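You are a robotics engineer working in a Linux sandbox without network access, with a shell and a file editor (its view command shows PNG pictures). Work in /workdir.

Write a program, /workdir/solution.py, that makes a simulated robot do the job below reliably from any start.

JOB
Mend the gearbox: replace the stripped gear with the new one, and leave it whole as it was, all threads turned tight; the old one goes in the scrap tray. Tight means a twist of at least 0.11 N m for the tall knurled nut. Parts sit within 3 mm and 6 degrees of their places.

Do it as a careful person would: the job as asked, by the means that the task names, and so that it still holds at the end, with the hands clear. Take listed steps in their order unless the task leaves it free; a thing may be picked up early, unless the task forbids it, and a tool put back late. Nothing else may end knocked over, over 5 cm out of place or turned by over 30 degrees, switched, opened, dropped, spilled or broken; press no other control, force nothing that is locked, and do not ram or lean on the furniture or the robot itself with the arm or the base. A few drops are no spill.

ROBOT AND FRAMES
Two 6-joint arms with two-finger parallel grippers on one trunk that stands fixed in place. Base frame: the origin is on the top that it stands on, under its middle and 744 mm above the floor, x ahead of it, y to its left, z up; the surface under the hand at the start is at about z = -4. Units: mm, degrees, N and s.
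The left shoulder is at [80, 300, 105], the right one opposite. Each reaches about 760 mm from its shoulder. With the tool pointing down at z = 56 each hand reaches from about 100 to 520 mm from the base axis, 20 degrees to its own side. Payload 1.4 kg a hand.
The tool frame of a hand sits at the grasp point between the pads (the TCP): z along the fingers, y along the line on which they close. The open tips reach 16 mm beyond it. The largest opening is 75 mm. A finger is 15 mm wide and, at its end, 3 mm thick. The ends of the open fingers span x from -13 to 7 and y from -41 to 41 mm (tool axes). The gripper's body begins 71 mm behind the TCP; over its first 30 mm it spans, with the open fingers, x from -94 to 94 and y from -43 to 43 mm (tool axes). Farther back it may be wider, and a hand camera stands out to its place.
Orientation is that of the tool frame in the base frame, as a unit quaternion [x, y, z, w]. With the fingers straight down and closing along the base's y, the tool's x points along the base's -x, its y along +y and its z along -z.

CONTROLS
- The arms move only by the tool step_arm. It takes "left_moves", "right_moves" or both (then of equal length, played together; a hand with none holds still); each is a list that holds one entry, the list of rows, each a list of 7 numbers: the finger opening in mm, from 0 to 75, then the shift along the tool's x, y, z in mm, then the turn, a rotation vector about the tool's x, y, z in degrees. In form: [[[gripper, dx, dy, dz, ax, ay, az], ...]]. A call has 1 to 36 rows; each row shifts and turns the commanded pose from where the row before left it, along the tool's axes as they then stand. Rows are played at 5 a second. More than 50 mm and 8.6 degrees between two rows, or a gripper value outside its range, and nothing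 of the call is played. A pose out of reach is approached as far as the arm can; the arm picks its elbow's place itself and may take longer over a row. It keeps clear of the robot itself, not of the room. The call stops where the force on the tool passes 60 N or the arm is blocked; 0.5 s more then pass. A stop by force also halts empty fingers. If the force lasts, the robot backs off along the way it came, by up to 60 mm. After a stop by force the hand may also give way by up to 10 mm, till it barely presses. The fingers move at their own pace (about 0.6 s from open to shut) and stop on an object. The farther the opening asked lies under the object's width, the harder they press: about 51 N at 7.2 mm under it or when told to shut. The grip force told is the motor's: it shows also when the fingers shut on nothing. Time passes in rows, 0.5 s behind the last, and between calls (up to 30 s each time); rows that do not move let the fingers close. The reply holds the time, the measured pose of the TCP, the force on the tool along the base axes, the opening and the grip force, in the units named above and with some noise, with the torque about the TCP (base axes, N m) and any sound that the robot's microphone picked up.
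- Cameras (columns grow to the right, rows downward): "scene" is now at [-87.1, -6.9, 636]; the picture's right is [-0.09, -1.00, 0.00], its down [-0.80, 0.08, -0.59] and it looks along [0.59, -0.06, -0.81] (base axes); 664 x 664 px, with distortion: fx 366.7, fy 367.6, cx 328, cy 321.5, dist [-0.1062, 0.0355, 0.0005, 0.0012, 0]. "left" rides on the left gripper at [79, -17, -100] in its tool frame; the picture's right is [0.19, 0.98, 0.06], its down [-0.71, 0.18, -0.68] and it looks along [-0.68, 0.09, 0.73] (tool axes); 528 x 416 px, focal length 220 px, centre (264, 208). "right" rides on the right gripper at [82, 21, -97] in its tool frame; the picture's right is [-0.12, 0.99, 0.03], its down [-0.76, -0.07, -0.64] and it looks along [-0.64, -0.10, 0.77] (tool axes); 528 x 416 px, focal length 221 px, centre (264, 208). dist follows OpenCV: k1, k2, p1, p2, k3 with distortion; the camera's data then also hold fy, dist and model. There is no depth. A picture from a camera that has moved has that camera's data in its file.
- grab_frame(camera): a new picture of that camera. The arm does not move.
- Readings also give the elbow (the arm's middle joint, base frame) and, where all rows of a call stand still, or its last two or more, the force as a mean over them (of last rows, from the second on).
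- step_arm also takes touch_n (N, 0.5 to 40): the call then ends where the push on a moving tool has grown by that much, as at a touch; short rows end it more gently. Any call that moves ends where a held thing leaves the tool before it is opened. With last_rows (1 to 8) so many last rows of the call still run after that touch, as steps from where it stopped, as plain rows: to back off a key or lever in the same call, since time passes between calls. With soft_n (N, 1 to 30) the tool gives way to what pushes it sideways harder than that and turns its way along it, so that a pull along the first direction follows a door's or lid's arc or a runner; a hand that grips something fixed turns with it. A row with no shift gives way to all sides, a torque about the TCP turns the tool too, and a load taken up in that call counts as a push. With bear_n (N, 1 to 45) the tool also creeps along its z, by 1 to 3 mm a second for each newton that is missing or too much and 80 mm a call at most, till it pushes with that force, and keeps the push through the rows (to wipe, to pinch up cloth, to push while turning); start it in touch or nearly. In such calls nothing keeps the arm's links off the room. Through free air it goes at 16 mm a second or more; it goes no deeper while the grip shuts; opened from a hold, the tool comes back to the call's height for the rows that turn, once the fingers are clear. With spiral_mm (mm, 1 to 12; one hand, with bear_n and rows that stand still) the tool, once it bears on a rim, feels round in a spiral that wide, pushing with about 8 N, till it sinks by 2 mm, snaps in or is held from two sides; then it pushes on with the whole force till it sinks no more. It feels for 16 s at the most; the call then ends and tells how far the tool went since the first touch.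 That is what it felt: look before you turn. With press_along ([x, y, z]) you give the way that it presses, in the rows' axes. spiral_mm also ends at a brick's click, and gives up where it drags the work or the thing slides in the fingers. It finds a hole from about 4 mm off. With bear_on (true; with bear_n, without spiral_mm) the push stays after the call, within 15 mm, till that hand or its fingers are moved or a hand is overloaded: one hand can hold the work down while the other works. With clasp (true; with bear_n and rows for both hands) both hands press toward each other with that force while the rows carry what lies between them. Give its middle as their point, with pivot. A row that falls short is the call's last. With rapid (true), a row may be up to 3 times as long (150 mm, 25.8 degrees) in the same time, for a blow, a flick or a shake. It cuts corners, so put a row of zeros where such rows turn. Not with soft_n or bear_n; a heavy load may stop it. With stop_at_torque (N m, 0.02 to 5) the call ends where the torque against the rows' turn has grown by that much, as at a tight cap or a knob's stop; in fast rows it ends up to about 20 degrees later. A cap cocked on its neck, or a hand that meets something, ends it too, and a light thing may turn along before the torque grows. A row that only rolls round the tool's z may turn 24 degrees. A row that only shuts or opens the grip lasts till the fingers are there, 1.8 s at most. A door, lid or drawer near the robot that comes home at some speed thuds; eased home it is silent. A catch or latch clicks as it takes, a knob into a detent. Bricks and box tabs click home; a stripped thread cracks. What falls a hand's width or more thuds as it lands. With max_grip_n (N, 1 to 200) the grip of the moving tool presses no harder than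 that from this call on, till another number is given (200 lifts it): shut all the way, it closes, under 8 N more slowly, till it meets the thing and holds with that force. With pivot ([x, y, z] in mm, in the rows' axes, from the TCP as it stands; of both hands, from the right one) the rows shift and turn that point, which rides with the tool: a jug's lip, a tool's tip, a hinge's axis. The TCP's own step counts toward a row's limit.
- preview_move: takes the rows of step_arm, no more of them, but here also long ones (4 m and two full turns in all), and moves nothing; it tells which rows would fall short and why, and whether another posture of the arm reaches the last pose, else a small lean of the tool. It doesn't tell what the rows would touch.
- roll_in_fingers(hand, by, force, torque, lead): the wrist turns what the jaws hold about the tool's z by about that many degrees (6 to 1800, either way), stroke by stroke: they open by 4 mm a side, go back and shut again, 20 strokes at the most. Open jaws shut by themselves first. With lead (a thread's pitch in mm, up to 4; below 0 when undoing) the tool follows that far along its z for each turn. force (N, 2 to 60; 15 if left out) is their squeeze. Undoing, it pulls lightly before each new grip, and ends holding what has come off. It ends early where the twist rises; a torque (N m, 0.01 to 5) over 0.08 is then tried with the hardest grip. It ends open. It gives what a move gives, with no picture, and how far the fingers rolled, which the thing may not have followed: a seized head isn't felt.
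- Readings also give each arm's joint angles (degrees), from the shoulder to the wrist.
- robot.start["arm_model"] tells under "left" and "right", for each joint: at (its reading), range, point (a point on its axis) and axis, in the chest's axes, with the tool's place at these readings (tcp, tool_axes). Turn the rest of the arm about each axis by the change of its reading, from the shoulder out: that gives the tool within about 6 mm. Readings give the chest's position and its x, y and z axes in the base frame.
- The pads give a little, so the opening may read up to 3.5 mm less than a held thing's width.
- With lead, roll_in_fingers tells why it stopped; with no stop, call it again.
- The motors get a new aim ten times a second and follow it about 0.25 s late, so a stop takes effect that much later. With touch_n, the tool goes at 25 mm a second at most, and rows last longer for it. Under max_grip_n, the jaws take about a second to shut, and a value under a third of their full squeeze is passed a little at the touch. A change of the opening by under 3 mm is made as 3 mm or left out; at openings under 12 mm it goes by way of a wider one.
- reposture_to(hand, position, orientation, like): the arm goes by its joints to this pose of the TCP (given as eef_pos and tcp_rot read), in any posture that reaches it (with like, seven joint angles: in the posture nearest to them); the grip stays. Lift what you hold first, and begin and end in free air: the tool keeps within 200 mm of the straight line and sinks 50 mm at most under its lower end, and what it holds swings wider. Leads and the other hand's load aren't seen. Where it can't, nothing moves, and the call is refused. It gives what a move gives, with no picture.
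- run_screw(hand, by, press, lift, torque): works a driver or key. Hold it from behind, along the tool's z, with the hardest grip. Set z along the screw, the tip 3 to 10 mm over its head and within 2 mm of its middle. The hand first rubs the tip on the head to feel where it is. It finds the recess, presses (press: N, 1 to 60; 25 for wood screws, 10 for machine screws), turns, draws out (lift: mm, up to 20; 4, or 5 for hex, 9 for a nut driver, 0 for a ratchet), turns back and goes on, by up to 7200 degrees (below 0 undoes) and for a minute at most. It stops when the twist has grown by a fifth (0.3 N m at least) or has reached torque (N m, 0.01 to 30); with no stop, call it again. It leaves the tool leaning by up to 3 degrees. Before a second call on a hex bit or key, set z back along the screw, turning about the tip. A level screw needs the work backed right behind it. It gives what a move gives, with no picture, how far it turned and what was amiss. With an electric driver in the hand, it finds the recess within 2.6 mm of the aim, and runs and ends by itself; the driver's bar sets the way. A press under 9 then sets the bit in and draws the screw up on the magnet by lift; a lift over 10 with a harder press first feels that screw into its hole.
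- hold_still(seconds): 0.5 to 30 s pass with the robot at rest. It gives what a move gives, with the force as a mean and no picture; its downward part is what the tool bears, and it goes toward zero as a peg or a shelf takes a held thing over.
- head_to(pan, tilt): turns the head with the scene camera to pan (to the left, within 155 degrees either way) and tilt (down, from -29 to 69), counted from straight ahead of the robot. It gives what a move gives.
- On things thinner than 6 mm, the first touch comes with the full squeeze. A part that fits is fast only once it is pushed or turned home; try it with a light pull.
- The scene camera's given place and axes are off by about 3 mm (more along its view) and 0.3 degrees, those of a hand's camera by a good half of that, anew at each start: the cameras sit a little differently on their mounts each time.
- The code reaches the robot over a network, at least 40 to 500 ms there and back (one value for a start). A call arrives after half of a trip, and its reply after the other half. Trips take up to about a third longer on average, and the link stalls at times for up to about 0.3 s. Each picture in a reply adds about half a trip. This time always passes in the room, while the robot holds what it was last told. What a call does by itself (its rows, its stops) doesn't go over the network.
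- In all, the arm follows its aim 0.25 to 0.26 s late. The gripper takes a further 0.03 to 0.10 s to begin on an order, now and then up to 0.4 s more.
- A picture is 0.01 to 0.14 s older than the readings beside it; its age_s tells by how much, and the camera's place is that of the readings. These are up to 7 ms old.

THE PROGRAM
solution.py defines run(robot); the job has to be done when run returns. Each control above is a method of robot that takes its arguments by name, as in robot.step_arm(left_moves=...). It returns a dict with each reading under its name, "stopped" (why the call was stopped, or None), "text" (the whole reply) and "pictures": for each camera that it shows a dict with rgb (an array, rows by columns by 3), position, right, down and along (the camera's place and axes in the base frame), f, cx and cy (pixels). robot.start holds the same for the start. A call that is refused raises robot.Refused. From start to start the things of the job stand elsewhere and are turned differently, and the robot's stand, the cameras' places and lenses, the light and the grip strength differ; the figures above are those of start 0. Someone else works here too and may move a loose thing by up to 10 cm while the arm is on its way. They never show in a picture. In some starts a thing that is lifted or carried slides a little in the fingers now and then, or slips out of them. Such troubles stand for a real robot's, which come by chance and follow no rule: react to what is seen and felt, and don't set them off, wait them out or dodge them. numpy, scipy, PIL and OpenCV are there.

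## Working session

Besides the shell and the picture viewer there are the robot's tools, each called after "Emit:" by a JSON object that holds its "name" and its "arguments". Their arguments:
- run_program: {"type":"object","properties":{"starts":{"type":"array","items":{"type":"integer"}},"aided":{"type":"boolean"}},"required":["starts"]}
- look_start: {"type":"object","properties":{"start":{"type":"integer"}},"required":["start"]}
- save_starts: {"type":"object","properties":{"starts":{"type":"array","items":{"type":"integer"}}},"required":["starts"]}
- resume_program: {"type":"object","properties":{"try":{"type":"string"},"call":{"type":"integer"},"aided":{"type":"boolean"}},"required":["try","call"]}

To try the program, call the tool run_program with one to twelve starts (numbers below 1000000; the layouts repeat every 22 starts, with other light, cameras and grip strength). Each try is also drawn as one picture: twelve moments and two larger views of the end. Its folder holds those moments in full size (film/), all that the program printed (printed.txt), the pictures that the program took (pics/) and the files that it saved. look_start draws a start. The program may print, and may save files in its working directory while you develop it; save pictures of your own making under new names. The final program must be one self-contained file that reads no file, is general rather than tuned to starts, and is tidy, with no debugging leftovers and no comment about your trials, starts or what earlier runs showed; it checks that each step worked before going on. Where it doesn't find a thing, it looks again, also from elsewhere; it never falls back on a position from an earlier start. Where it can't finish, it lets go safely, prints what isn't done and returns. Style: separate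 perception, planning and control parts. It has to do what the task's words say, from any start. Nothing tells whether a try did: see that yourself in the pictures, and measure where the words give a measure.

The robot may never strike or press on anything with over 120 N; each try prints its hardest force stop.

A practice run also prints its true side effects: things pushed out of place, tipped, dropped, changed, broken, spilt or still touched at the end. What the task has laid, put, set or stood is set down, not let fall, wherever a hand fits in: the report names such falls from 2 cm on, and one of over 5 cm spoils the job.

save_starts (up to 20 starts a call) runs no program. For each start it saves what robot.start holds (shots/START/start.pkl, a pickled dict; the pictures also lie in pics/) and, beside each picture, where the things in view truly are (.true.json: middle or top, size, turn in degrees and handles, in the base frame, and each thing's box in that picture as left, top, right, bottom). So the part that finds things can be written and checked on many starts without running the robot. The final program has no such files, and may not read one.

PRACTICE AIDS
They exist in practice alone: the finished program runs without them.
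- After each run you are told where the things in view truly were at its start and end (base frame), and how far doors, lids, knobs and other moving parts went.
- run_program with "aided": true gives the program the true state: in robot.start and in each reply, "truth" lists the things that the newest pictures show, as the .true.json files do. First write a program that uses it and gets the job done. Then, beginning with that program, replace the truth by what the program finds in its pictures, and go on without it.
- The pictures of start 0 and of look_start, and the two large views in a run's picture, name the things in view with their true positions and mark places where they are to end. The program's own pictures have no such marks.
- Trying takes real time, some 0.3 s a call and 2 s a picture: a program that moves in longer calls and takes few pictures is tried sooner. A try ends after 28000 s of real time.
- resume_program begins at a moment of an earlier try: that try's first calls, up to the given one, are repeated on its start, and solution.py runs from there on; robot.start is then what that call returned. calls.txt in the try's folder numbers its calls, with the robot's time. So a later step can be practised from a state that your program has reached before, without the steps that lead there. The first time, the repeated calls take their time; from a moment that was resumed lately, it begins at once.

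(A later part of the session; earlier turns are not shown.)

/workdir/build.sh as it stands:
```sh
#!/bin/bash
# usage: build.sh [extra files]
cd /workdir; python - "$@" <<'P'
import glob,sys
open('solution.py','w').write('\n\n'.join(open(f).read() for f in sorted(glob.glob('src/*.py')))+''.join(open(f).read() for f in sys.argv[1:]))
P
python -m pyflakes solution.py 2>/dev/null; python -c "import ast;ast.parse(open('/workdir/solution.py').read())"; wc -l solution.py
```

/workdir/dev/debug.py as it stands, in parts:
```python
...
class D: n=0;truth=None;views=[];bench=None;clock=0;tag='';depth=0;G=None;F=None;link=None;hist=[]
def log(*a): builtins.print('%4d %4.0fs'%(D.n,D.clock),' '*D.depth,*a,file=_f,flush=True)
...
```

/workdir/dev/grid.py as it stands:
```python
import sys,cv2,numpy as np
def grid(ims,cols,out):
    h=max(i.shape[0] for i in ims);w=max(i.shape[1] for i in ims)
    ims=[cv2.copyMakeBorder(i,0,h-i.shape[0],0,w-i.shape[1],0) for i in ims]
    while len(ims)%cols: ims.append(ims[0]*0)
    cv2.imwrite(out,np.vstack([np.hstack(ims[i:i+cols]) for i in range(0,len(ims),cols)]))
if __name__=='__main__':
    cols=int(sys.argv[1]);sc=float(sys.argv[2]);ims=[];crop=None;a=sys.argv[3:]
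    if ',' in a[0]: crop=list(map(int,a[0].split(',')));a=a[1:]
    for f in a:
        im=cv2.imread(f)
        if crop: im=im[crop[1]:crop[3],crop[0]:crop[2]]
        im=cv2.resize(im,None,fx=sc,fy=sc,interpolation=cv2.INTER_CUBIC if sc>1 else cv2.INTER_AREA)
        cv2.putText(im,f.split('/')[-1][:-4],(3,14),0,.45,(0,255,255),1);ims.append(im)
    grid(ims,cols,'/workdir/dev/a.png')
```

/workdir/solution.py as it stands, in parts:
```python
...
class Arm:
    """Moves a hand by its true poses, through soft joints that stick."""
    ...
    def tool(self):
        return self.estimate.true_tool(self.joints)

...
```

View /workdir/dev/a.png

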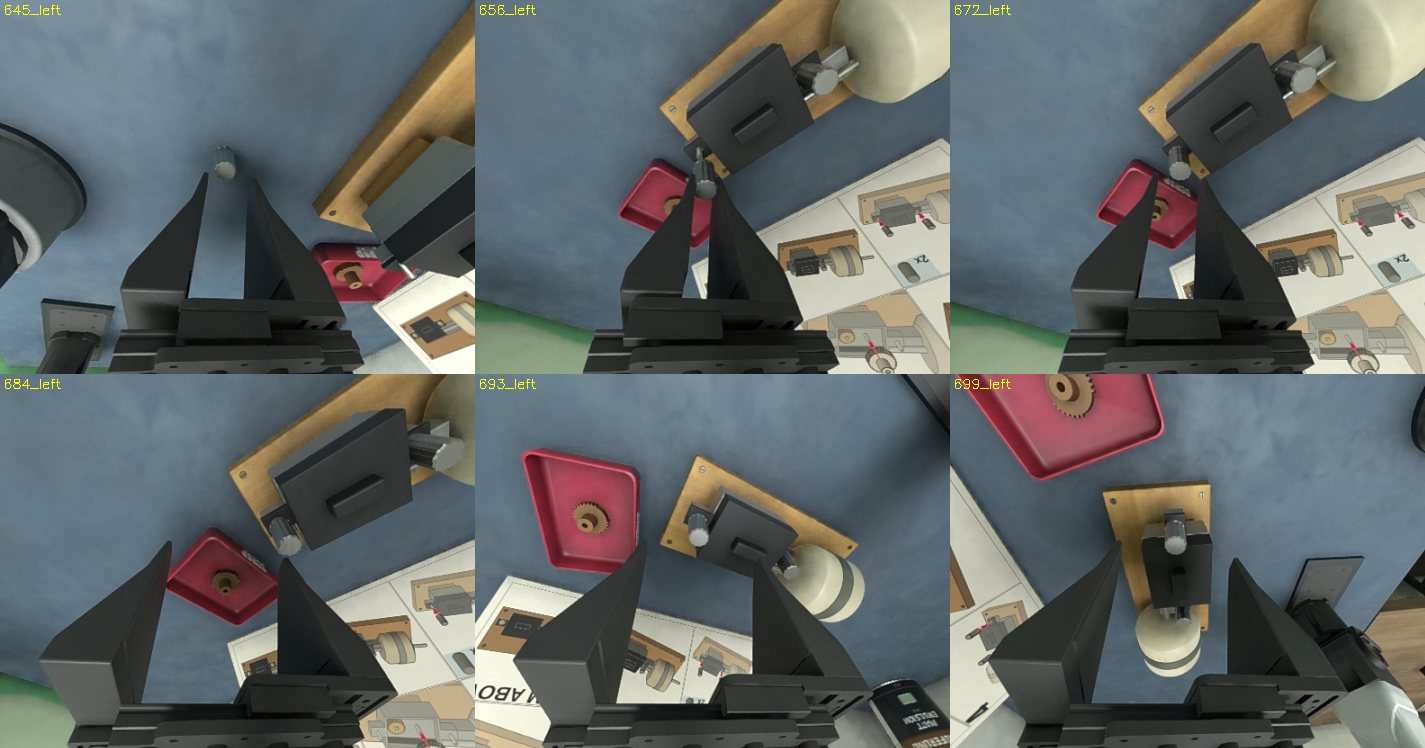

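```bash
cd /workdir && cat dev/debug.py | head -80; grep -l -i "crack" runs/*/log.txt runs/*/printed.txt 2>/dev/null | head; grep -h -i -o "sound[^.]*\.\|heard[^.]*\." runs/02[0-3]*/log.txt | sort | uniq -c | sort -rn | head
```

```text
# ---------------- debugging layer ----------------
import pickle,time,builtins,traceback
_f=open('log.txt','w');_t0=time.time()
np.set_printoptions(precision=1,suppress=True,linewidth=200)
class D: n=0;truth=None;views=[];bench=None;clock=0;tag='';depth=0;G=None;F=None;link=None;hist=[]
def log(*a): builtins.print('%4d %4.0fs'%(D.n,D.clock),' '*D.depth,*a,file=_f,flush=True)
def print(*a): builtins.print(*a);log('!!',*a)
_call=Link.call
def call(self,name,**k):
    if D.link is None:
        D.link=self;t=self.robot.start.get('truth')
        if t:
            g=lambda n:[x for x in t if x['name']==n]
            l=g('gearbox lid')[0];c=np.mean([x['centre'] for x in [l]+g('tall knurled nut')],0);c[2]=g('scrap tray')[0]['foot_top_z'][0]
            D.G=upright(c,l['yaw']);log('true scale',l['size'][0]/118)
    r=_call(self,name,**k);D.n+=1;D.clock=r.get('clock',D.clock)
    if r.get('truth'):D.truth=r['truth']
    D.hist.append((D.n,D.tag,[(a.joints,a.target,a.width,a.torque) for a in self.arms]))
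    if name=='step_arm':
        for l in r['text'].splitlines():
            if not l.startswith(('left_','right_','clock','chest','head','left joints','right joints')):log('  >',l[:200])
    return r
Link.call=call
def tell(part):
    b=part.bench;h={Nut:NUT_HEIGHT/2,Lid:LID_TOP/2}.get(type(part),GEAR_HEIGHT/2)
    c=b.gearbox.inv(part.pose(Z*h*b.scale));s=f'{part.name} {part.state} {c} tilt {tilt_of(part.pose):.0f}'
    if D.G is not None:
        key={'outer nut':'nut','inner nut':'nut'}.get(part.name,part.name)
        T=[x for x in D.truth or [] if key in x['name'] and 'centre' in x]
        if T:
            x=min(T,key=lambda x:np.linalg.norm(D.G.inv(x['centre'])-c));s+=f" | true-est {D.G.inv(x['centre'])-c} tilt {x.get('tilt')}"
    return s
def wrap_(cls,name,after=None):
    f=getattr(cls,name)
    def g(self,*a,**k):
        parts=[x for x in a if isinstance(x,Part)];t=time.process_time()
        if not after: log(name,*[p.name for p in parts])
        old=D.tag;D.tag=name+' '+' '.join(p.name for p in parts);D.depth+=1
        try: r=f(self,*a,**k)
        finally: D.depth-=1;D.tag=old
        if after: log(name,after(self,r,*a),'cpu %.1f'%(time.process_time()-t) if time.process_time()-t>1 else '')
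        return r
    setattr(cls,name,g)
for n in('take_off','scrap','fit','tighten','park','recover'):wrap_(Mechanic,n)
for n in('take','_stand','unscrew','_let_go'):wrap_(Mechanic,n,lambda s,r,p,*a:tell(p)+f' w {s.arm.width}')
for n in('find','_measure','check_hold'):wrap_(Scout,n,lambda s,r,p,*a:tell(p)+(f' place {p.place.p}' if p.state==HELD else ''))
wrap_(Scout,'confirm',lambda s,r,p,*a:f'{p.name} moved {p.pose.change_to(r)}')
wrap_(Scout,'look_round',lambda s,r,p,*a:f'{p} {len(r)}')
wrap_(Arm,'lower',lambda s,r,*a:'%.1f'%r)
wrap_(Planner,'grasp',lambda s,r,p,*a:r and f'{r[0].side} lean {lean_of(r[1]):.0f} world {lean_of(p.pose@r[1]):.0f} roll {roll_of(r[0],p.pose@r[1]):.0f} at {p.pose.p}')
wrap_(Planner,'parking',lambda s,r,arm,p,g,*a:r and f'{r.p} tilt {tilt_of(r):.0f} roll {roll_of(arm,r@g):.0f}')
wrap_(Planner,'stance',lambda s,r,*a:r and f'{r[0].side} {len(r[1])} lean {lean_of(r[1][0]):.0f}')
_look=Scout.look
def look(self):
    a=self.arm;q0=a.joints;st0=a.estimate.state.copy();f0=a.fixes;pic=_look(self);T0=a.estimate.true_tool(a.joints,st0);drift=a.chain.forward(q0)[0].change_to(a.chain.forward(a.joints)[0])[:3];b=D.bench=self.bench;P=lambda p:(p.R,p.p)
    log('look',len(D.views),a.side,'fix' if a.fixes>f0 else 'NOFIX',T0.change_to(a.tool),'s %.3f'%b.scale,'drift',drift)
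    pic.index=len(D.views)
    D.views.append(dict(rgb=cv2.imencode('.png',pic.rgb)[1],f=pic.focal[0],cam=P(pic.pose),hands=[(P(h.tool),h.width) for h in self.link.arms],side=a.side,G=P(b.gearbox),s=b.scale,n=D.n,truth=D.truth,tag=D.tag,
       parts=[(p.state,P(p.pose)) for p in b.parts],tray=(P(b.tray.pose),b.tray.shapes[0].hull[:8].max(0)[:2]*2),sight=[],q=a.joints,state=a.estimate.state.copy(),fix=a.fixes>f0,hist=len(D.hist),mount=P(a.estimate.given_mount)))
    return pic
Scout.look=look
_si=Sighting.__init__
def si(self,picture,part,guess,doubt,tries=450):
    _si(self,picture,part,guess,doubt,tries)
    if not D.tag.startswith(('find','_measure')):
        log('  sight',part.name,len(self.outline),'%.2f'%self.agreement,self.good,guess.change_to(self.pose))
        D.views[picture.index]['sight'].append((part.name,(guess.R,guess.p),doubt,(self.pose.R,self.pose.p)))
Sighting.__init__=si
_run=run
def run(robot):
    try:_run(robot)
    except Exception: log(traceback.format_exc());raise
    finally:
        log('real %.0f cpu %.0f'%(time.time()-_t0,time.process_time()));pickle.dump(D.views,open('views.pkl','wb'));pickle.dump(D.hist,open('hist.pkl','wb'))
```

```bash
cd /workdir && grep -h "  >" runs/0[12]*/log.txt | sed 's/.*  > *//' | sed 's/[0-9.-]\+/N/g' | cut -c1-130 | sort | uniq -c | sort -rn | head -30
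```

```text
     30 N left hand out of reach, approached as far as the arm can: row N (row N: the arm would meet the robot's body; short by N mm and N
     24 left hand out of reach, approached as far as the arm can: row N (row N: the arm would meet the other arm; short by N mm and N degr
     22 stops so far: N
     22 hardest press of base, trunk or arm so far: N N
     10 heard: thud
      8 left hand out of reach, approached as far as the arm can: row N (row N: the arm would meet the robot's body; short by N mm and N d
      7 N left hand out of reach, approached as far as the arm can: row N (row N: joint N at its end (N is at the shoulder); short by N mm
      6 N the left upper arm leant on something, up to N N
      4 the right forearm leant on something, up to N N
      1 stopped in row N (right hand): the arm was blocked (forearm on something outside); the commanded pose is now the measured one
      1 stopped in row N (left hand): the held thing left the tool; the commanded pose is now the measured one
```

Emit:
{"name": "run_program", "arguments": {"starts": [101,102,103,104,105,106,107,108,109,110,111,112], "aided": false}}

```text
start 101: the program ran to its end; ended at 808 s after 668 calls; force stops 0; side effects: none; picture: runs/025_start101/film.png
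truly, at the start (base frame, mm): new gear middle [134.0, 24.0, 3.0], turned -22.0 degrees; gearbox lid middle [295.0, 27.0, 75.0], turned -87.0 degrees; tall knurled nut middle [293.0, 74.0, 79.0], turned 7.0 degrees; tall knurled nut middle [298.0, -21.0, 78.0], turned 174.0 degrees; scrap top [379.0, -154.0, -5.0], turned -70.0 degrees; scrap tray middle [379.0, -154.0, 4.0], turned -70.0 degrees; gearbox leaflet middle [612.0, -4.0, 122.0], turned -84.0 degrees
truly, at the end (base frame, mm): gearbox lid middle [295.0, 27.0, 75.0], turned -88.0 degrees; tall knurled nut middle [293.0, 74.0, 78.0], turned 92.0 degrees; tall knurled nut middle [298.0, -21.0, 78.0], turned -159.0 degrees; stripped gear middle [379.0, -154.0, 7.0], turned -60.0 degrees; scrap top [379.0, -154.0, -5.0], turned -70.0 degrees; scrap tray middle [379.0, -154.0, 4.0], turned -70.0 degrees
The inner nut is tight, at 0.29 N m.
The outer nut is tight, at 0.40 N m.
The gearbox is mended.

start 102: the program ran to its end; ended at 770 s after 643 calls; force stops 0; side effects: none; picture: runs/025_start102/film.png
truly, at the start (base frame, mm): new gear middle [103.0, -8.0, 7.0], turned 141.0 degrees; gearbox lid middle [212.0, 54.0, 76.0], turned -96.0 degrees; tall knurled nut middle [217.0, 99.0, 80.0], turned -14.0 degrees; tall knurled nut middle [208.0, 8.0, 80.0], turned 177.0 degrees; scrap top [271.0, -84.0, -1.0], turned 92.0 degrees; scrap tray middle [271.0, -84.0, 9.0], turned 92.0 degrees; gearbox leaflet middle [458.0, -70.0, 119.0], turned -98.0 degrees
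truly, at the end (base frame, mm): gearbox lid middle [212.0, 55.0, 76.0], turned -95.0 degrees; tall knurled nut middle [217.0, 99.0, 79.0], turned -108.0 degrees; tall knurled nut middle [208.0, 8.0, 79.0], turned -60.0 degrees; stripped gear middle [273.0, -86.0, 11.0], turned -58.0 degrees; scrap top [271.0, -84.0, -1.0], turned 92.0 degrees; scrap tray middle [271.0, -84.0, 9.0], turned 92.0 degrees; gearbox leaflet middle [458.0, -70.0, 119.0], turned -98.0 degrees
The inner nut is tight, at 0.26 N m.
The outer nut is tight, at 0.35 N m.
The gearbox is mended.

start 103: the program ran to its end; ended at 750 s after 613 calls; force stops 0; side effects: none; picture: runs/025_start103/film.png
truly, at the start (base frame, mm): new gear middle [167.0, -6.0, 8.0], turned -28.0 degrees; gearbox lid middle [232.0, 113.0, 80.0], turned -85.0 degrees; tall knurled nut middle [228.0, 161.0, 82.0], turned -85.0 degrees; tall knurled nut middle [237.0, 66.0, 82.0], turned -85.0 degrees; scrap top [305.0, -20.0, 0.0], turned -82.0 degrees; gearbox leaflet middle [507.0, 102.0, 125.0], turned -93.0 degrees; scrap tray middle [305.0, -20.0, 9.0], turned -82.0 degrees
truly, at the end (base frame, mm): gearbox lid middle [232.0, 114.0, 79.0], turned -85.0 degrees; tall knurled nut middle [228.0, 161.0, 82.0], turned -131.0 degrees; tall knurled nut middle [237.0, 66.0, 82.0], turned -148.0 degrees; stripped gear middle [307.0, -22.0, 12.0], turned -112.0 degrees; scrap top [305.0, -20.0, 0.0], turned -82.0 degrees; gearbox leaflet middle [507.0, 102.0, 125.0], turned -93.0 degrees; scrap tray middle [305.0, -20.0, 9.0], turned -82.0 degrees
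The inner nut is tight, at 0.39 N m.
The outer nut is tight, at 0.61 N m.
The gearbox is mended.

start 104: the program ran to its end; ended at 839 s after 660 calls; force stops 0; side effects: none; picture: runs/025_start104/film.png
truly, at the start (base frame, mm): new gear middle [180.0, 75.0, 6.0], turned -126.0 degrees; gearbox lid middle [267.0, 126.0, 78.0], turned -85.0 degrees; tall knurled nut middle [262.0, 174.0, 81.0], turned 38.0 degrees; tall knurled nut middle [271.0, 79.0, 81.0], turned -85.0 degrees; scrap top [272.0, -48.0, -2.0], turned -98.0 degrees; gearbox leaflet middle [537.0, 199.0, 118.0], turned -93.0 degrees; scrap tray middle [272.0, -48.0, 8.0], turned -98.0 degrees
truly, at the end (base frame, mm): gearbox lid middle [266.0, 127.0, 78.0], turned -85.0 degrees; tall knurled nut middle [262.0, 174.0, 81.0], turned -122.0 degrees; tall knurled nut middle [271.0, 79.0, 81.0], turned -53.0 degrees; stripped gear middle [274.0, -49.0, 10.0], turned -98.0 degrees; scrap top [272.0, -48.0, -2.0], turned -98.0 degrees; gearbox leaflet middle [537.0, 199.0, 118.0], turned -93.0 degrees; scrap tray middle [272.0, -48.0, 8.0], turned -98.0 degrees
Trouble: the left hand stopped: stopped in row 14 (left hand): the held thing left the tool; the commanded pose is now the measured one.
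The inner nut is tight, at 0.31 N m.
The outer nut is tight, at 0.28 N m.
The gearbox is mended.

start 105: the program ran to its end; ended at 800 s after 647 calls; force stops 0; side effects: none; picture: runs/025_start105/film.png
truly, at the start (base frame, mm): new gear middle [172.0, -29.0, 4.0], turned 65.0 degrees; gearbox lid middle [304.0, 128.0, 73.0], turned -84.0 degrees; tall knurled nut middle [299.0, 175.0, 76.0], turned -84.0 degrees; tall knurled nut middle [309.0, 82.0, 76.0], turned -84.0 degrees; scrap top [387.0, -30.0, -4.0], turned 65.0 degrees; gearbox leaflet middle [602.0, 166.0, 126.0], turned -91.0 degrees; scrap tray middle [387.0, -30.0, 6.0], turned 65.0 degrees
truly, at the end (base frame, mm): gearbox lid middle [304.0, 128.0, 73.0], turned -85.0 degrees; tall knurled nut middle [299.0, 175.0, 76.0], turned 24.0 degrees; tall knurled nut middle [309.0, 82.0, 76.0], turned 160.0 degrees; stripped gear middle [388.0, -26.0, 7.0], turned -117.0 degrees; scrap top [387.0, -30.0, -4.0], turned 65.0 degrees; scrap tray middle [387.0, -30.0, 6.0], turned 65.0 degrees; gearbox leaflet middle [602.0, 166.0, 126.0], turned -91.0 degrees
The inner nut is tight, at 0.25 N m.
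The outer nut is tight, at 0.24 N m.
The gearbox is mended.

start 106: the program ran to its end; ended at 723 s after 598 calls; force stops 0; side effects: none; picture: runs/025_start106/film.png
truly, at the start (base frame, mm): new gear middle [187.0, 34.0, 9.0], turned -142.0 degrees; gearbox lid middle [300.0, 90.0, 76.0], turned -93.0 degrees; tall knurled nut middle [302.0, 135.0, 81.0], turned 176.0 degrees; tall knurled nut middle [297.0, 45.0, 81.0], turned -135.0 degrees; scrap top [286.0, -58.0, 2.0], turned -94.0 degrees; scrap tray middle [286.0, -58.0, 12.0], turned -94.0 degrees; gearbox leaflet middle [545.0, 36.0, 133.0], turned -108.0 degrees
truly, at the end (base frame, mm): gearbox lid middle [299.0, 89.0, 76.0], turned -93.0 degrees; tall knurled nut middle [302.0, 135.0, 79.0], turned -176.0 degrees; tall knurled nut middle [297.0, 45.0, 79.0], turned -164.0 degrees; stripped gear middle [288.0, -60.0, 13.0], turned -112.0 degrees; scrap top [286.0, -58.0, 2.0], turned -94.0 degrees; scrap tray middle [286.0, -58.0, 12.0], turned -94.0 degrees; gearbox leaflet middle [545.0, 36.0, 133.0], turned -108.0 degrees
The inner nut is tight, at 0.38 N m.
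The outer nut is tight, at 0.34 N m.
The gearbox is mended.

start 107: the program ran to its end; ended at 744 s after 626 calls; force stops 0; side effects: none; picture: runs/025_start107/film.png
truly, at the start (base frame, mm): new gear middle [265.0, 194.0, 4.0], turned 51.0 degrees; gearbox lid middle [251.0, 45.0, 73.0], turned -129.0 degrees; tall knurled nut middle [280.0, 81.0, 77.0], turned -40.0 degrees; tall knurled nut middle [222.0, 10.0, 77.0], turned 72.0 degrees; scrap top [108.0, -126.0, -3.0], turned 82.0 degrees; scrap tray middle [108.0, -126.0, 7.0], turned 82.0 degrees; gearbox leaflet middle [491.0, -81.0, 128.0], turned -138.0 degrees
truly, at the end (base frame, mm): gearbox lid middle [251.0, 46.0, 73.0], turned -129.0 degrees; tall knurled nut middle [280.0, 81.0, 76.0], turned -155.0 degrees; tall knurled nut middle [222.0, 10.0, 76.0], turned 129.0 degrees; stripped gear middle [112.0, -126.0, 8.0], turned -77.0 degrees; scrap top [108.0, -126.0, -3.0], turned 82.0 degrees; scrap tray middle [108.0, -126.0, 7.0], turned 82.0 degrees; gearbox leaflet middle [491.0, -81.0, 128.0], turned -138.0 degrees
The inner nut is tight, at 0.41 N m.
The outer nut is tight, at 0.53 N m.
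The gearbox is mended.

start 108: the program ran to its end; ended at 789 s after 673 calls; force stops 0; side effects: none; picture: runs/025_start108/film.png
truly, at the start (base frame, mm): new gear middle [414.0, 143.0, 7.0], turned -37.0 degrees; gearbox lid middle [314.0, 29.0, 78.0], turned -84.0 degrees; tall knurled nut middle [309.0, 76.0, 81.0], turned -84.0 degrees; tall knurled nut middle [319.0, -18.0, 81.0], turned -84.0 degrees; scrap top [434.0, -152.0, -1.0], turned -70.0 degrees; scrap tray middle [434.0, -152.0, 8.0], turned -70.0 degrees; gearbox leaflet middle [619.0, 103.0, 127.0], turned -79.0 degrees
truly, at the end (base frame, mm): gearbox lid middle [314.0, 28.0, 78.0], turned -84.0 degrees; tall knurled nut middle [309.0, 76.0, 81.0], turned -142.0 degrees; tall knurled nut middle [319.0, -18.0, 81.0], turned -158.0 degrees; stripped gear middle [434.0, -156.0, 11.0], turned 0.0 degrees; scrap top [434.0, -152.0, -1.0], turned -70.0 degrees; scrap tray middle [434.0, -152.0, 8.0], turned -70.0 degrees
The inner nut is tight, at 0.44 N m.
The outer nut is tight, at 0.54 N m.
The gearbox is mended.

start 109: the program ran to its end; ended at 983 s after 656 calls; force stops 0; side effects: none; picture: runs/025_start109/film.png
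truly, at the start (base frame, mm): new gear middle [230.0, -135.0, 2.0], turned -112.0 degrees; gearbox lid middle [280.0, 121.0, 69.0], turned -91.0 degrees; tall knurled nut middle [281.0, 166.0, 73.0], turned 14.0 degrees; tall knurled nut middle [280.0, 76.0, 73.0], turned 127.0 degrees; scrap top [318.0, -15.0, -6.0], turned 102.0 degrees; gearbox leaflet middle [518.0, 52.0, 117.0], turned -82.0 degrees; scrap tray middle [318.0, -15.0, 4.0], turned 102.0 degrees
truly, at the end (base frame, mm): gearbox lid middle [281.0, 121.0, 69.0], turned -91.0 degrees; tall knurled nut middle [281.0, 166.0, 72.0], turned 14.0 degrees; tall knurled nut middle [280.0, 76.0, 72.0], turned 162.0 degrees; stripped gear middle [318.0, -14.0, 6.0], turned -128.0 degrees; scrap top [318.0, -15.0, -6.0], turned 102.0 degrees; scrap tray middle [318.0, -15.0, 4.0], turned 102.0 degrees; gearbox leaflet middle [518.0, 52.0, 117.0], turned -82.0 degrees
The inner nut is tight, at 0.40 N m.
The outer nut is tight, at 0.44 N m.
The gearbox is mended.

start 110: the program ran to its end; ended at 749 s after 615 calls; force stops 0; side effects: none; picture: runs/025_start110/film.png
truly, at the start (base frame, mm): new gear middle [262.0, -15.0, 7.0], turned 78.0 degrees; gearbox lid middle [326.0, 124.0, 75.0], turned -96.0 degrees; tall knurled nut middle [332.0, 169.0, 78.0], turned -96.0 degrees; tall knurled nut middle [321.0, 79.0, 78.0], turned -96.0 degrees; scrap top [388.0, -29.0, 0.0], turned 103.0 degrees; scrap tray middle [388.0, -29.0, 9.0], turned 103.0 degrees; gearbox leaflet middle [614.0, 94.0, 124.0], turned -86.0 degrees
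truly, at the end (base frame, mm): gearbox lid middle [326.0, 123.0, 75.0], turned -97.0 degrees; tall knurled nut middle [332.0, 169.0, 78.0], turned -153.0 degrees; tall knurled nut middle [321.0, 79.0, 78.0], turned 109.0 degrees; stripped gear middle [389.0, -28.0, 11.0], turned 174.0 degrees; scrap top [388.0, -29.0, 0.0], turned 103.0 degrees; scrap tray middle [388.0, -29.0, 9.0], turned 103.0 degrees
The inner nut is tight, at 0.44 N m.
The outer nut is tight, at 0.53 N m.
The gearbox is mended.

start 111: the program ran to its end; ended at 879 s after 760 calls; force stops 0; side effects: none; picture: runs/025_start111/film.png
truly, at the start (base frame, mm): new gear middle [214.0, -42.0, 9.0], turned 79.0 degrees; gearbox lid middle [325.0, 55.0, 80.0], turned -91.0 degrees; tall knurled nut middle [326.0, 102.0, 84.0], turned 52.0 degrees; tall knurled nut middle [324.0, 7.0, 84.0], turned 138.0 degrees; scrap top [380.0, -131.0, 1.0], turned -148.0 degrees; scrap tray middle [380.0, -131.0, 10.0], turned -148.0 degrees; gearbox leaflet middle [586.0, 149.0, 123.0], turned -93.0 degrees
truly, at the end (base frame, mm): gearbox lid middle [325.0, 55.0, 80.0], turned -91.0 degrees; tall knurled nut middle [326.0, 102.0, 83.0], turned -150.0 degrees; tall knurled nut middle [324.0, 7.0, 83.0], turned 62.0 degrees; stripped gear middle [383.0, -132.0, 13.0], turned 134.0 degrees; scrap top [380.0, -131.0, 1.0], turned -148.0 degrees; scrap tray middle [380.0, -131.0, 10.0], turned -148.0 degrees; gearbox leaflet middle [586.0, 149.0, 123.0], turned -93.0 degrees
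The inner nut is tight, at 0.21 N m.
The outer nut is tight, at 0.29 N m.
The gearbox is mended.

start 112: the program ran to its end; ended at 1112 s after 951 calls; force stops 0; side effects: none; picture: runs/025_start112/film.png
truly, at the start (base frame, mm): new gear middle [136.0, -21.0, 2.0], turned -174.0 degrees; gearbox lid middle [228.0, 48.0, 72.0], turned -85.0 degrees; tall knurled nut middle [225.0, 94.0, 75.0], turned -85.0 degrees; tall knurled nut middle [232.0, 1.0, 75.0], turned -85.0 degrees; scrap top [335.0, -157.0, -5.0], turned -85.0 degrees; scrap tray middle [335.0, -157.0, 4.0], turned -85.0 degrees; gearbox leaflet middle [512.0, 88.0, 130.0], turned -92.0 degrees
truly, at the end (base frame, mm): gearbox lid middle [229.0, 48.0, 72.0], turned -85.0 degrees; tall knurled nut middle [225.0, 94.0, 75.0], turned 116.0 degrees; tall knurled nut middle [232.0, 1.0, 75.0], turned -33.0 degrees; stripped gear middle [338.0, -156.0, 6.0], turned -76.0 degrees; scrap top [335.0, -157.0, -5.0], turned -85.0 degrees; scrap tray middle [335.0, -157.0, 4.0], turned -85.0 degrees; gearbox leaflet middle [512.0, 88.0, 130.0], turned -92.0 degrees
Trouble: the inner nut isn't where it should be.
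Trouble: the inner nut isn't down in its seat.
The inner nut is tight, at 0.40 N m.
The outer nut is tight, at 0.44 N m.
The gearbox is mended.
```

```bash
cd /workdir/runs/025_start112/pics && ls *.png | tr '\n' ' '; echo; cd ../../025_start104/pics; ls *.png | tr '\n' ' '; echo;  cd ../../024_start97/pics; ls *.png | tr '\n' ' '; echo;  cd ../../024_start89/pics; ls *.png | tr '\n' ' '
```

```text
000_left.png 000_right.png 000_scene.png 005_scene.png 006_scene.png 011_left.png 014_left.png 016_left.png 022_left.png 024_left.png 026_left.png 032_left.png 034_left.png 037_left.png 039_left.png 1009_right.png 167_left.png 182_left.png 184_left.png 299_left.png 311_left.png 314_left.png 326_left.png 337_left.png 351_right.png 354_right.png 356_right.png 363_right.png 376_right.png 389_right.png 401_right.png 417_right.png 434_right.png 441_left.png 448_left.png 465_left.png 470_left.png 476_left.png 478_left.png 480_left.png 484_scene.png 490_right.png 492_right.png 494_right.png 503_right.png 505_right.png 507_right.png 509_right.png 511_right.png 515_right.png 528_right.png 543_scene.png 549_right.png 551_right.png 553_right.png 560_right.png 562_right.png 564_right.png 566_right.png 568_right.png 577_right.png 592_right.png 606_right.png 622_right.png 627_scene.png 628_scene.png 634_right.png 636_right.png 638_right.png 643_right.png 645_right.png 647_right.png 649_right.png 818_right.png 825_right.png 832_right.png 845_right.png 847_right.png 
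000_left.png 000_right.png 000_scene.png 005_scene.png 006_scene.png 011_left.png 014_left.png 016_left.png 021_left.png 024_left.png 026_left.png 032_left.png 034_left.png 037_left.png 039_left.png 129_left.png 141_left.png 143_left.png 223_left.png 236_left.png 239_left.png 258_scene.png 264_left.png 266_left.png 268_left.png 274_left.png 276_left.png 278_left.png 282_left.png 294_left.png 304_left.png 309_left.png 319_left.png 334_left.png 338_left.png 346_left.png 363_left.png 370_left.png 379_left.png 390_left.png 392_left.png 538_left.png 543_left.png 554_left.png 564_left.png 566_left.png 712_left.png 
000_left.png 000_right.png 000_scene.png 005_scene.png 006_scene.png 011_left.png 014_left.png 016_left.png 021_left.png 024_left.png 026_left.png 032_left.png 034_left.png 037_left.png 039_left.png 1042_left.png 154_left.png 169_scene.png 175_left.png 177_left.png 179_left.png 187_left.png 189_left.png 191_left.png 194_left.png 196_left.png 199_left.png 217_scene.png 223_left.png 225_left.png 227_left.png 235_left.png 237_left.png 239_left.png 241_left.png 243_left.png 247_left.png 265_scene.png 271_left.png 273_left.png 275_left.png 283_left.png 285_left.png 287_left.png 289_left.png 291_left.png 294_left.png 310_left.png 326_scene.png 332_left.png 334_left.png 336_left.png 343_left.png 345_left.png 347_left.png 350_left.png 352_left.png 356_left.png 371_left.png 384_scene.png 390_left.png 392_left.png 394_left.png 399_left.png 401_left.png 403_left.png 406_left.png 496_left.png 507_left.png 510_left.png 522_left.png 533_left.png 539_left.png 552_left.png 563_left.png 569_left.png 581_left.png 595_left.png 599_left.png 610_left.png 625_left.png 629_left.png 643_left.png 654_left.png 659_scene.png 660_scene.png 666_left.png 668_left.png 670_left.png 675_left.png 677_left.png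 679_left.png 681_left.png 839_left.png 844_left.png 852_left.png 865_left.png 867_left.png 
000_left.png 000_right.png 000_scene.png 005_scene.png 006_scene.png 011_left.png 014_left.png 016_left.png 022_left.png 024_left.png 026_left.png 032_left.png 034_left.png 037_left.png 039_left.png 123_left.png 135_left.png 138_left.png 211_left.png 222_left.png 227_left.png 239_left.png 252_left.png 265_right.png 267_right.png 269_right.png 276_right.png 288_right.png 300_right.png 306_right.png 314_right.png 329_right.png 344_right.png 355_right.png 374_right.png 381_right.png 388_right.png 390_right.png 392_right.png 396_scene.png 402_left.png 404_left.png 406_left.png 411_left.png 413_left.png 416_left.png 420_left.png 428_left.png 442_left.png 452_left.png 467_left.png 480_left.png 482_left.png 648_left.png 655_left.png 669_left.png 684_left.png 686_left.png 840_left.png 
```

```bash
cd /workdir/runs && python /workdir/dev/grid.py 4 0.75 025_start112/pics/{311_left,470_left,515_right,606_right,622_right,643_right}.png 024_start97/pics/{643_left,654_left,675_left}.png 025_start104/pics/{239_left,274_left,294_left}.png
```

```text
(no output)
```

View /workdir/dev/a.png

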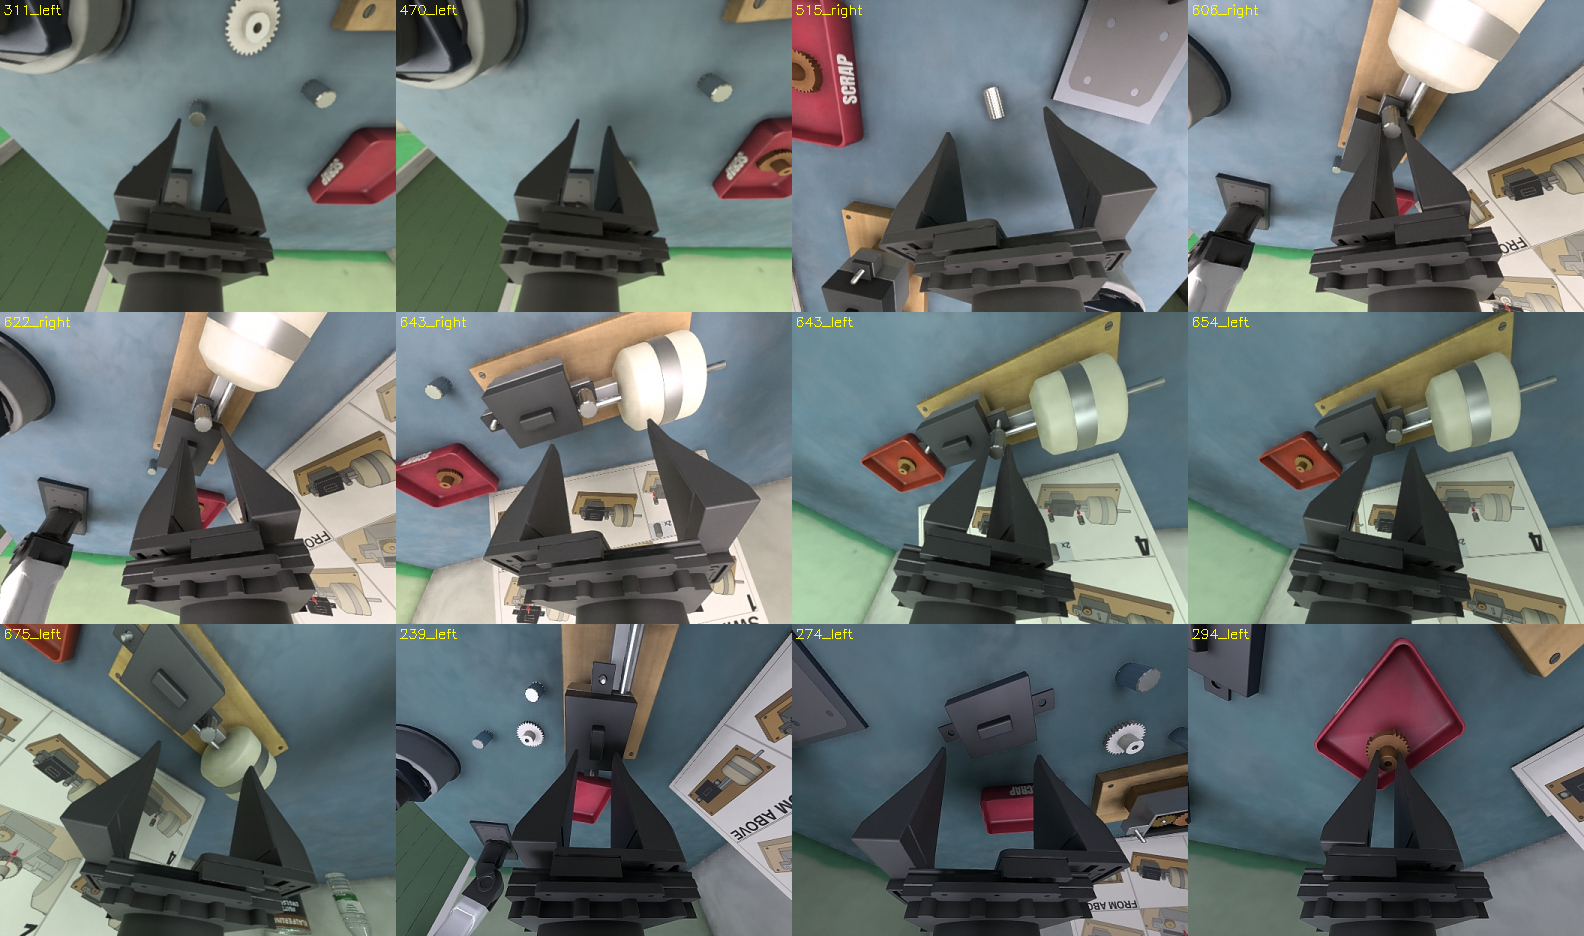

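```bash
cd /workdir/runs && python /workdir/dev/grid.py 3 0.95 025_start112/pics/{448_left,465_left,470_left,476_left,478_left,480_left,484_scene,490_right,492_right}.png
```

```text
(no output)
```

View /workdir/dev/a.png

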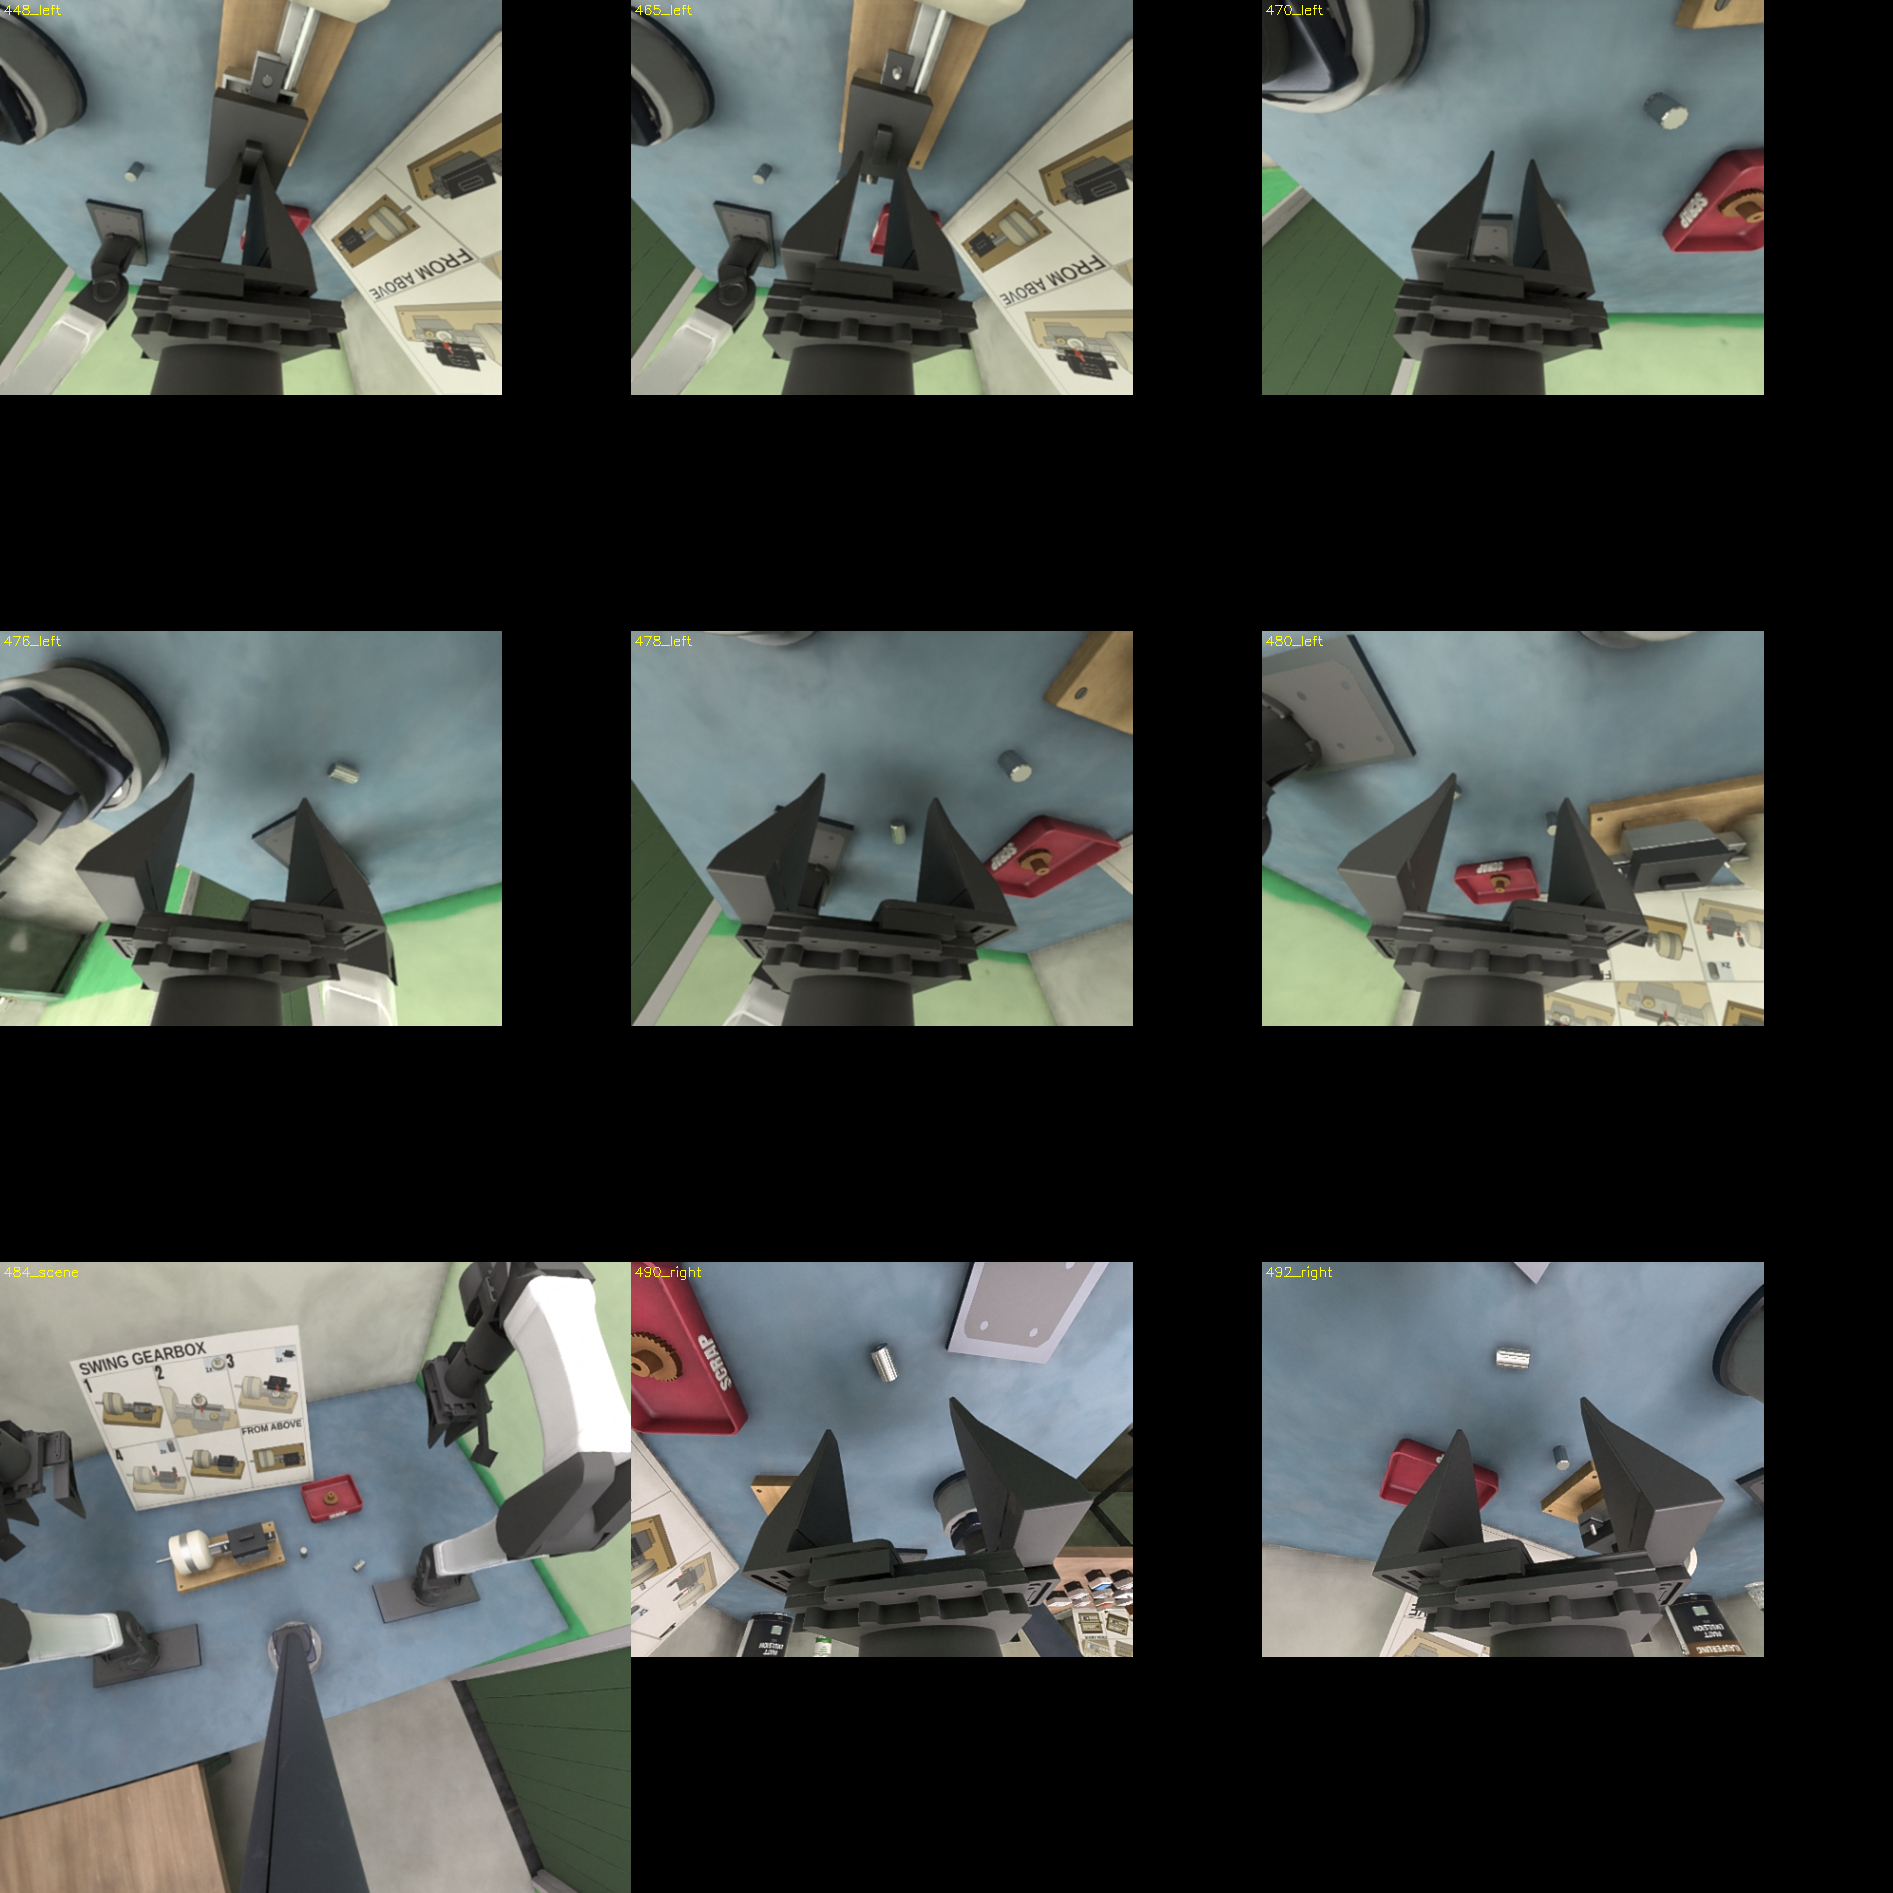

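```bash
cd /workdir && cp solution.py bak/solution_025.py && cat > dev/watch.py <<'E'


# ---------------- watch layer ----------------
_follow=Arm.follow
def follow(self,path,push=0.0,free=True):
    if D.tag.startswith('take') and 'nut' in D.tag and not D.tag.startswith('take_off') and len(path)>8:
        for i in range(0,len(path),2):
            _follow(self,path[i:i+2],push,free)
            for cam in ('scene',self.side):
                r=self.link.robot.grab_frame(camera=cam)
                log('WATCH',cam,i,len(path),self.tool.p,[(np.array(x['centre']),x.get('tilt')) for x in r.get('truth',[]) if 'nut' in x['name']])
    else: _follow(self,path,push,free)
Arm.follow=follow
E
./build.sh dev/debug.py dev/watch.py
```

```text
2305 solution.py
```

Emit:
{"name": "run_program", "arguments": {"starts": [112,92], "aided": true}}

```text
start 112: the program ran to its end; ended at 989 s after 854 calls; force stops 0; side effects: none; picture: runs/026_start112/film.png
truly, at the start (base frame, mm): new gear middle [136.0, -21.0, 2.0], turned -174.0 degrees; gearbox lid middle [228.0, 48.0, 72.0], turned -85.0 degrees; tall knurled nut middle [225.0, 94.0, 75.0], turned -85.0 degrees; tall knurled nut middle [232.0, 1.0, 75.0], turned -85.0 degrees; scrap top [335.0, -157.0, -5.0], turned -85.0 degrees; scrap tray middle [335.0, -157.0, 4.0], turned -85.0 degrees; gearbox leaflet middle [512.0, 88.0, 130.0], turned -92.0 degrees
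truly, at the end (base frame, mm): gearbox lid middle [228.0, 49.0, 72.0], turned -86.0 degrees; tall knurled nut middle [225.0, 94.0, 75.0], turned -126.0 degrees; tall knurled nut middle [232.0, 1.0, 75.0], turned -153.0 degrees; stripped gear middle [334.0, -156.0, 6.0], turned -76.0 degrees; scrap top [335.0, -157.0, -5.0], turned -85.0 degrees; scrap tray middle [335.0, -157.0, 4.0], turned -85.0 degrees; gearbox leaflet middle [512.0, 88.0, 130.0], turned -92.0 degrees
Trouble: the inner nut isn't down in its seat.
The inner nut is tight, at 0.53 N m.
The outer nut is tight, at 0.52 N m.
The gearbox is mended.

start 92: the program ran to its end; ended at 1141 s after 800 calls; force stops 0; side effects: none; picture: runs/026_start92/film.png
truly, at the start (base frame, mm): new gear middle [217.0, 112.0, 6.0], turned 177.0 degrees; gearbox lid middle [289.0, 142.0, 78.0], turned -87.0 degrees; tall knurled nut middle [287.0, 189.0, 82.0], turned 153.0 degrees; tall knurled nut middle [292.0, 94.0, 82.0], turned 94.0 degrees; scrap top [369.0, 4.0, -2.0], turned -163.0 degrees; gearbox leaflet middle [589.0, 135.0, 125.0], turned -88.0 degrees; scrap tray middle [369.0, 4.0, 8.0], turned -163.0 degrees
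truly, at the end (base frame, mm): gearbox lid middle [290.0, 142.0, 77.0], turned -88.0 degrees; tall knurled nut middle [287.0, 189.0, 80.0], turned -16.0 degrees; tall knurled nut middle [292.0, 94.0, 80.0], turned -169.0 degrees; stripped gear middle [368.0, 3.0, 10.0], turned -103.0 degrees; scrap top [369.0, 4.0, -2.0], turned -163.0 degrees; scrap tray middle [369.0, 4.0, 8.0], turned -163.0 degrees; gearbox leaflet middle [589.0, 135.0, 125.0], turned -88.0 degrees
The inner nut is tight, at 0.28 N m.
Trouble: the outer nut isn't where it should be.
The outer nut is tight, at 0.33 N m.
The gearbox is mended.
```

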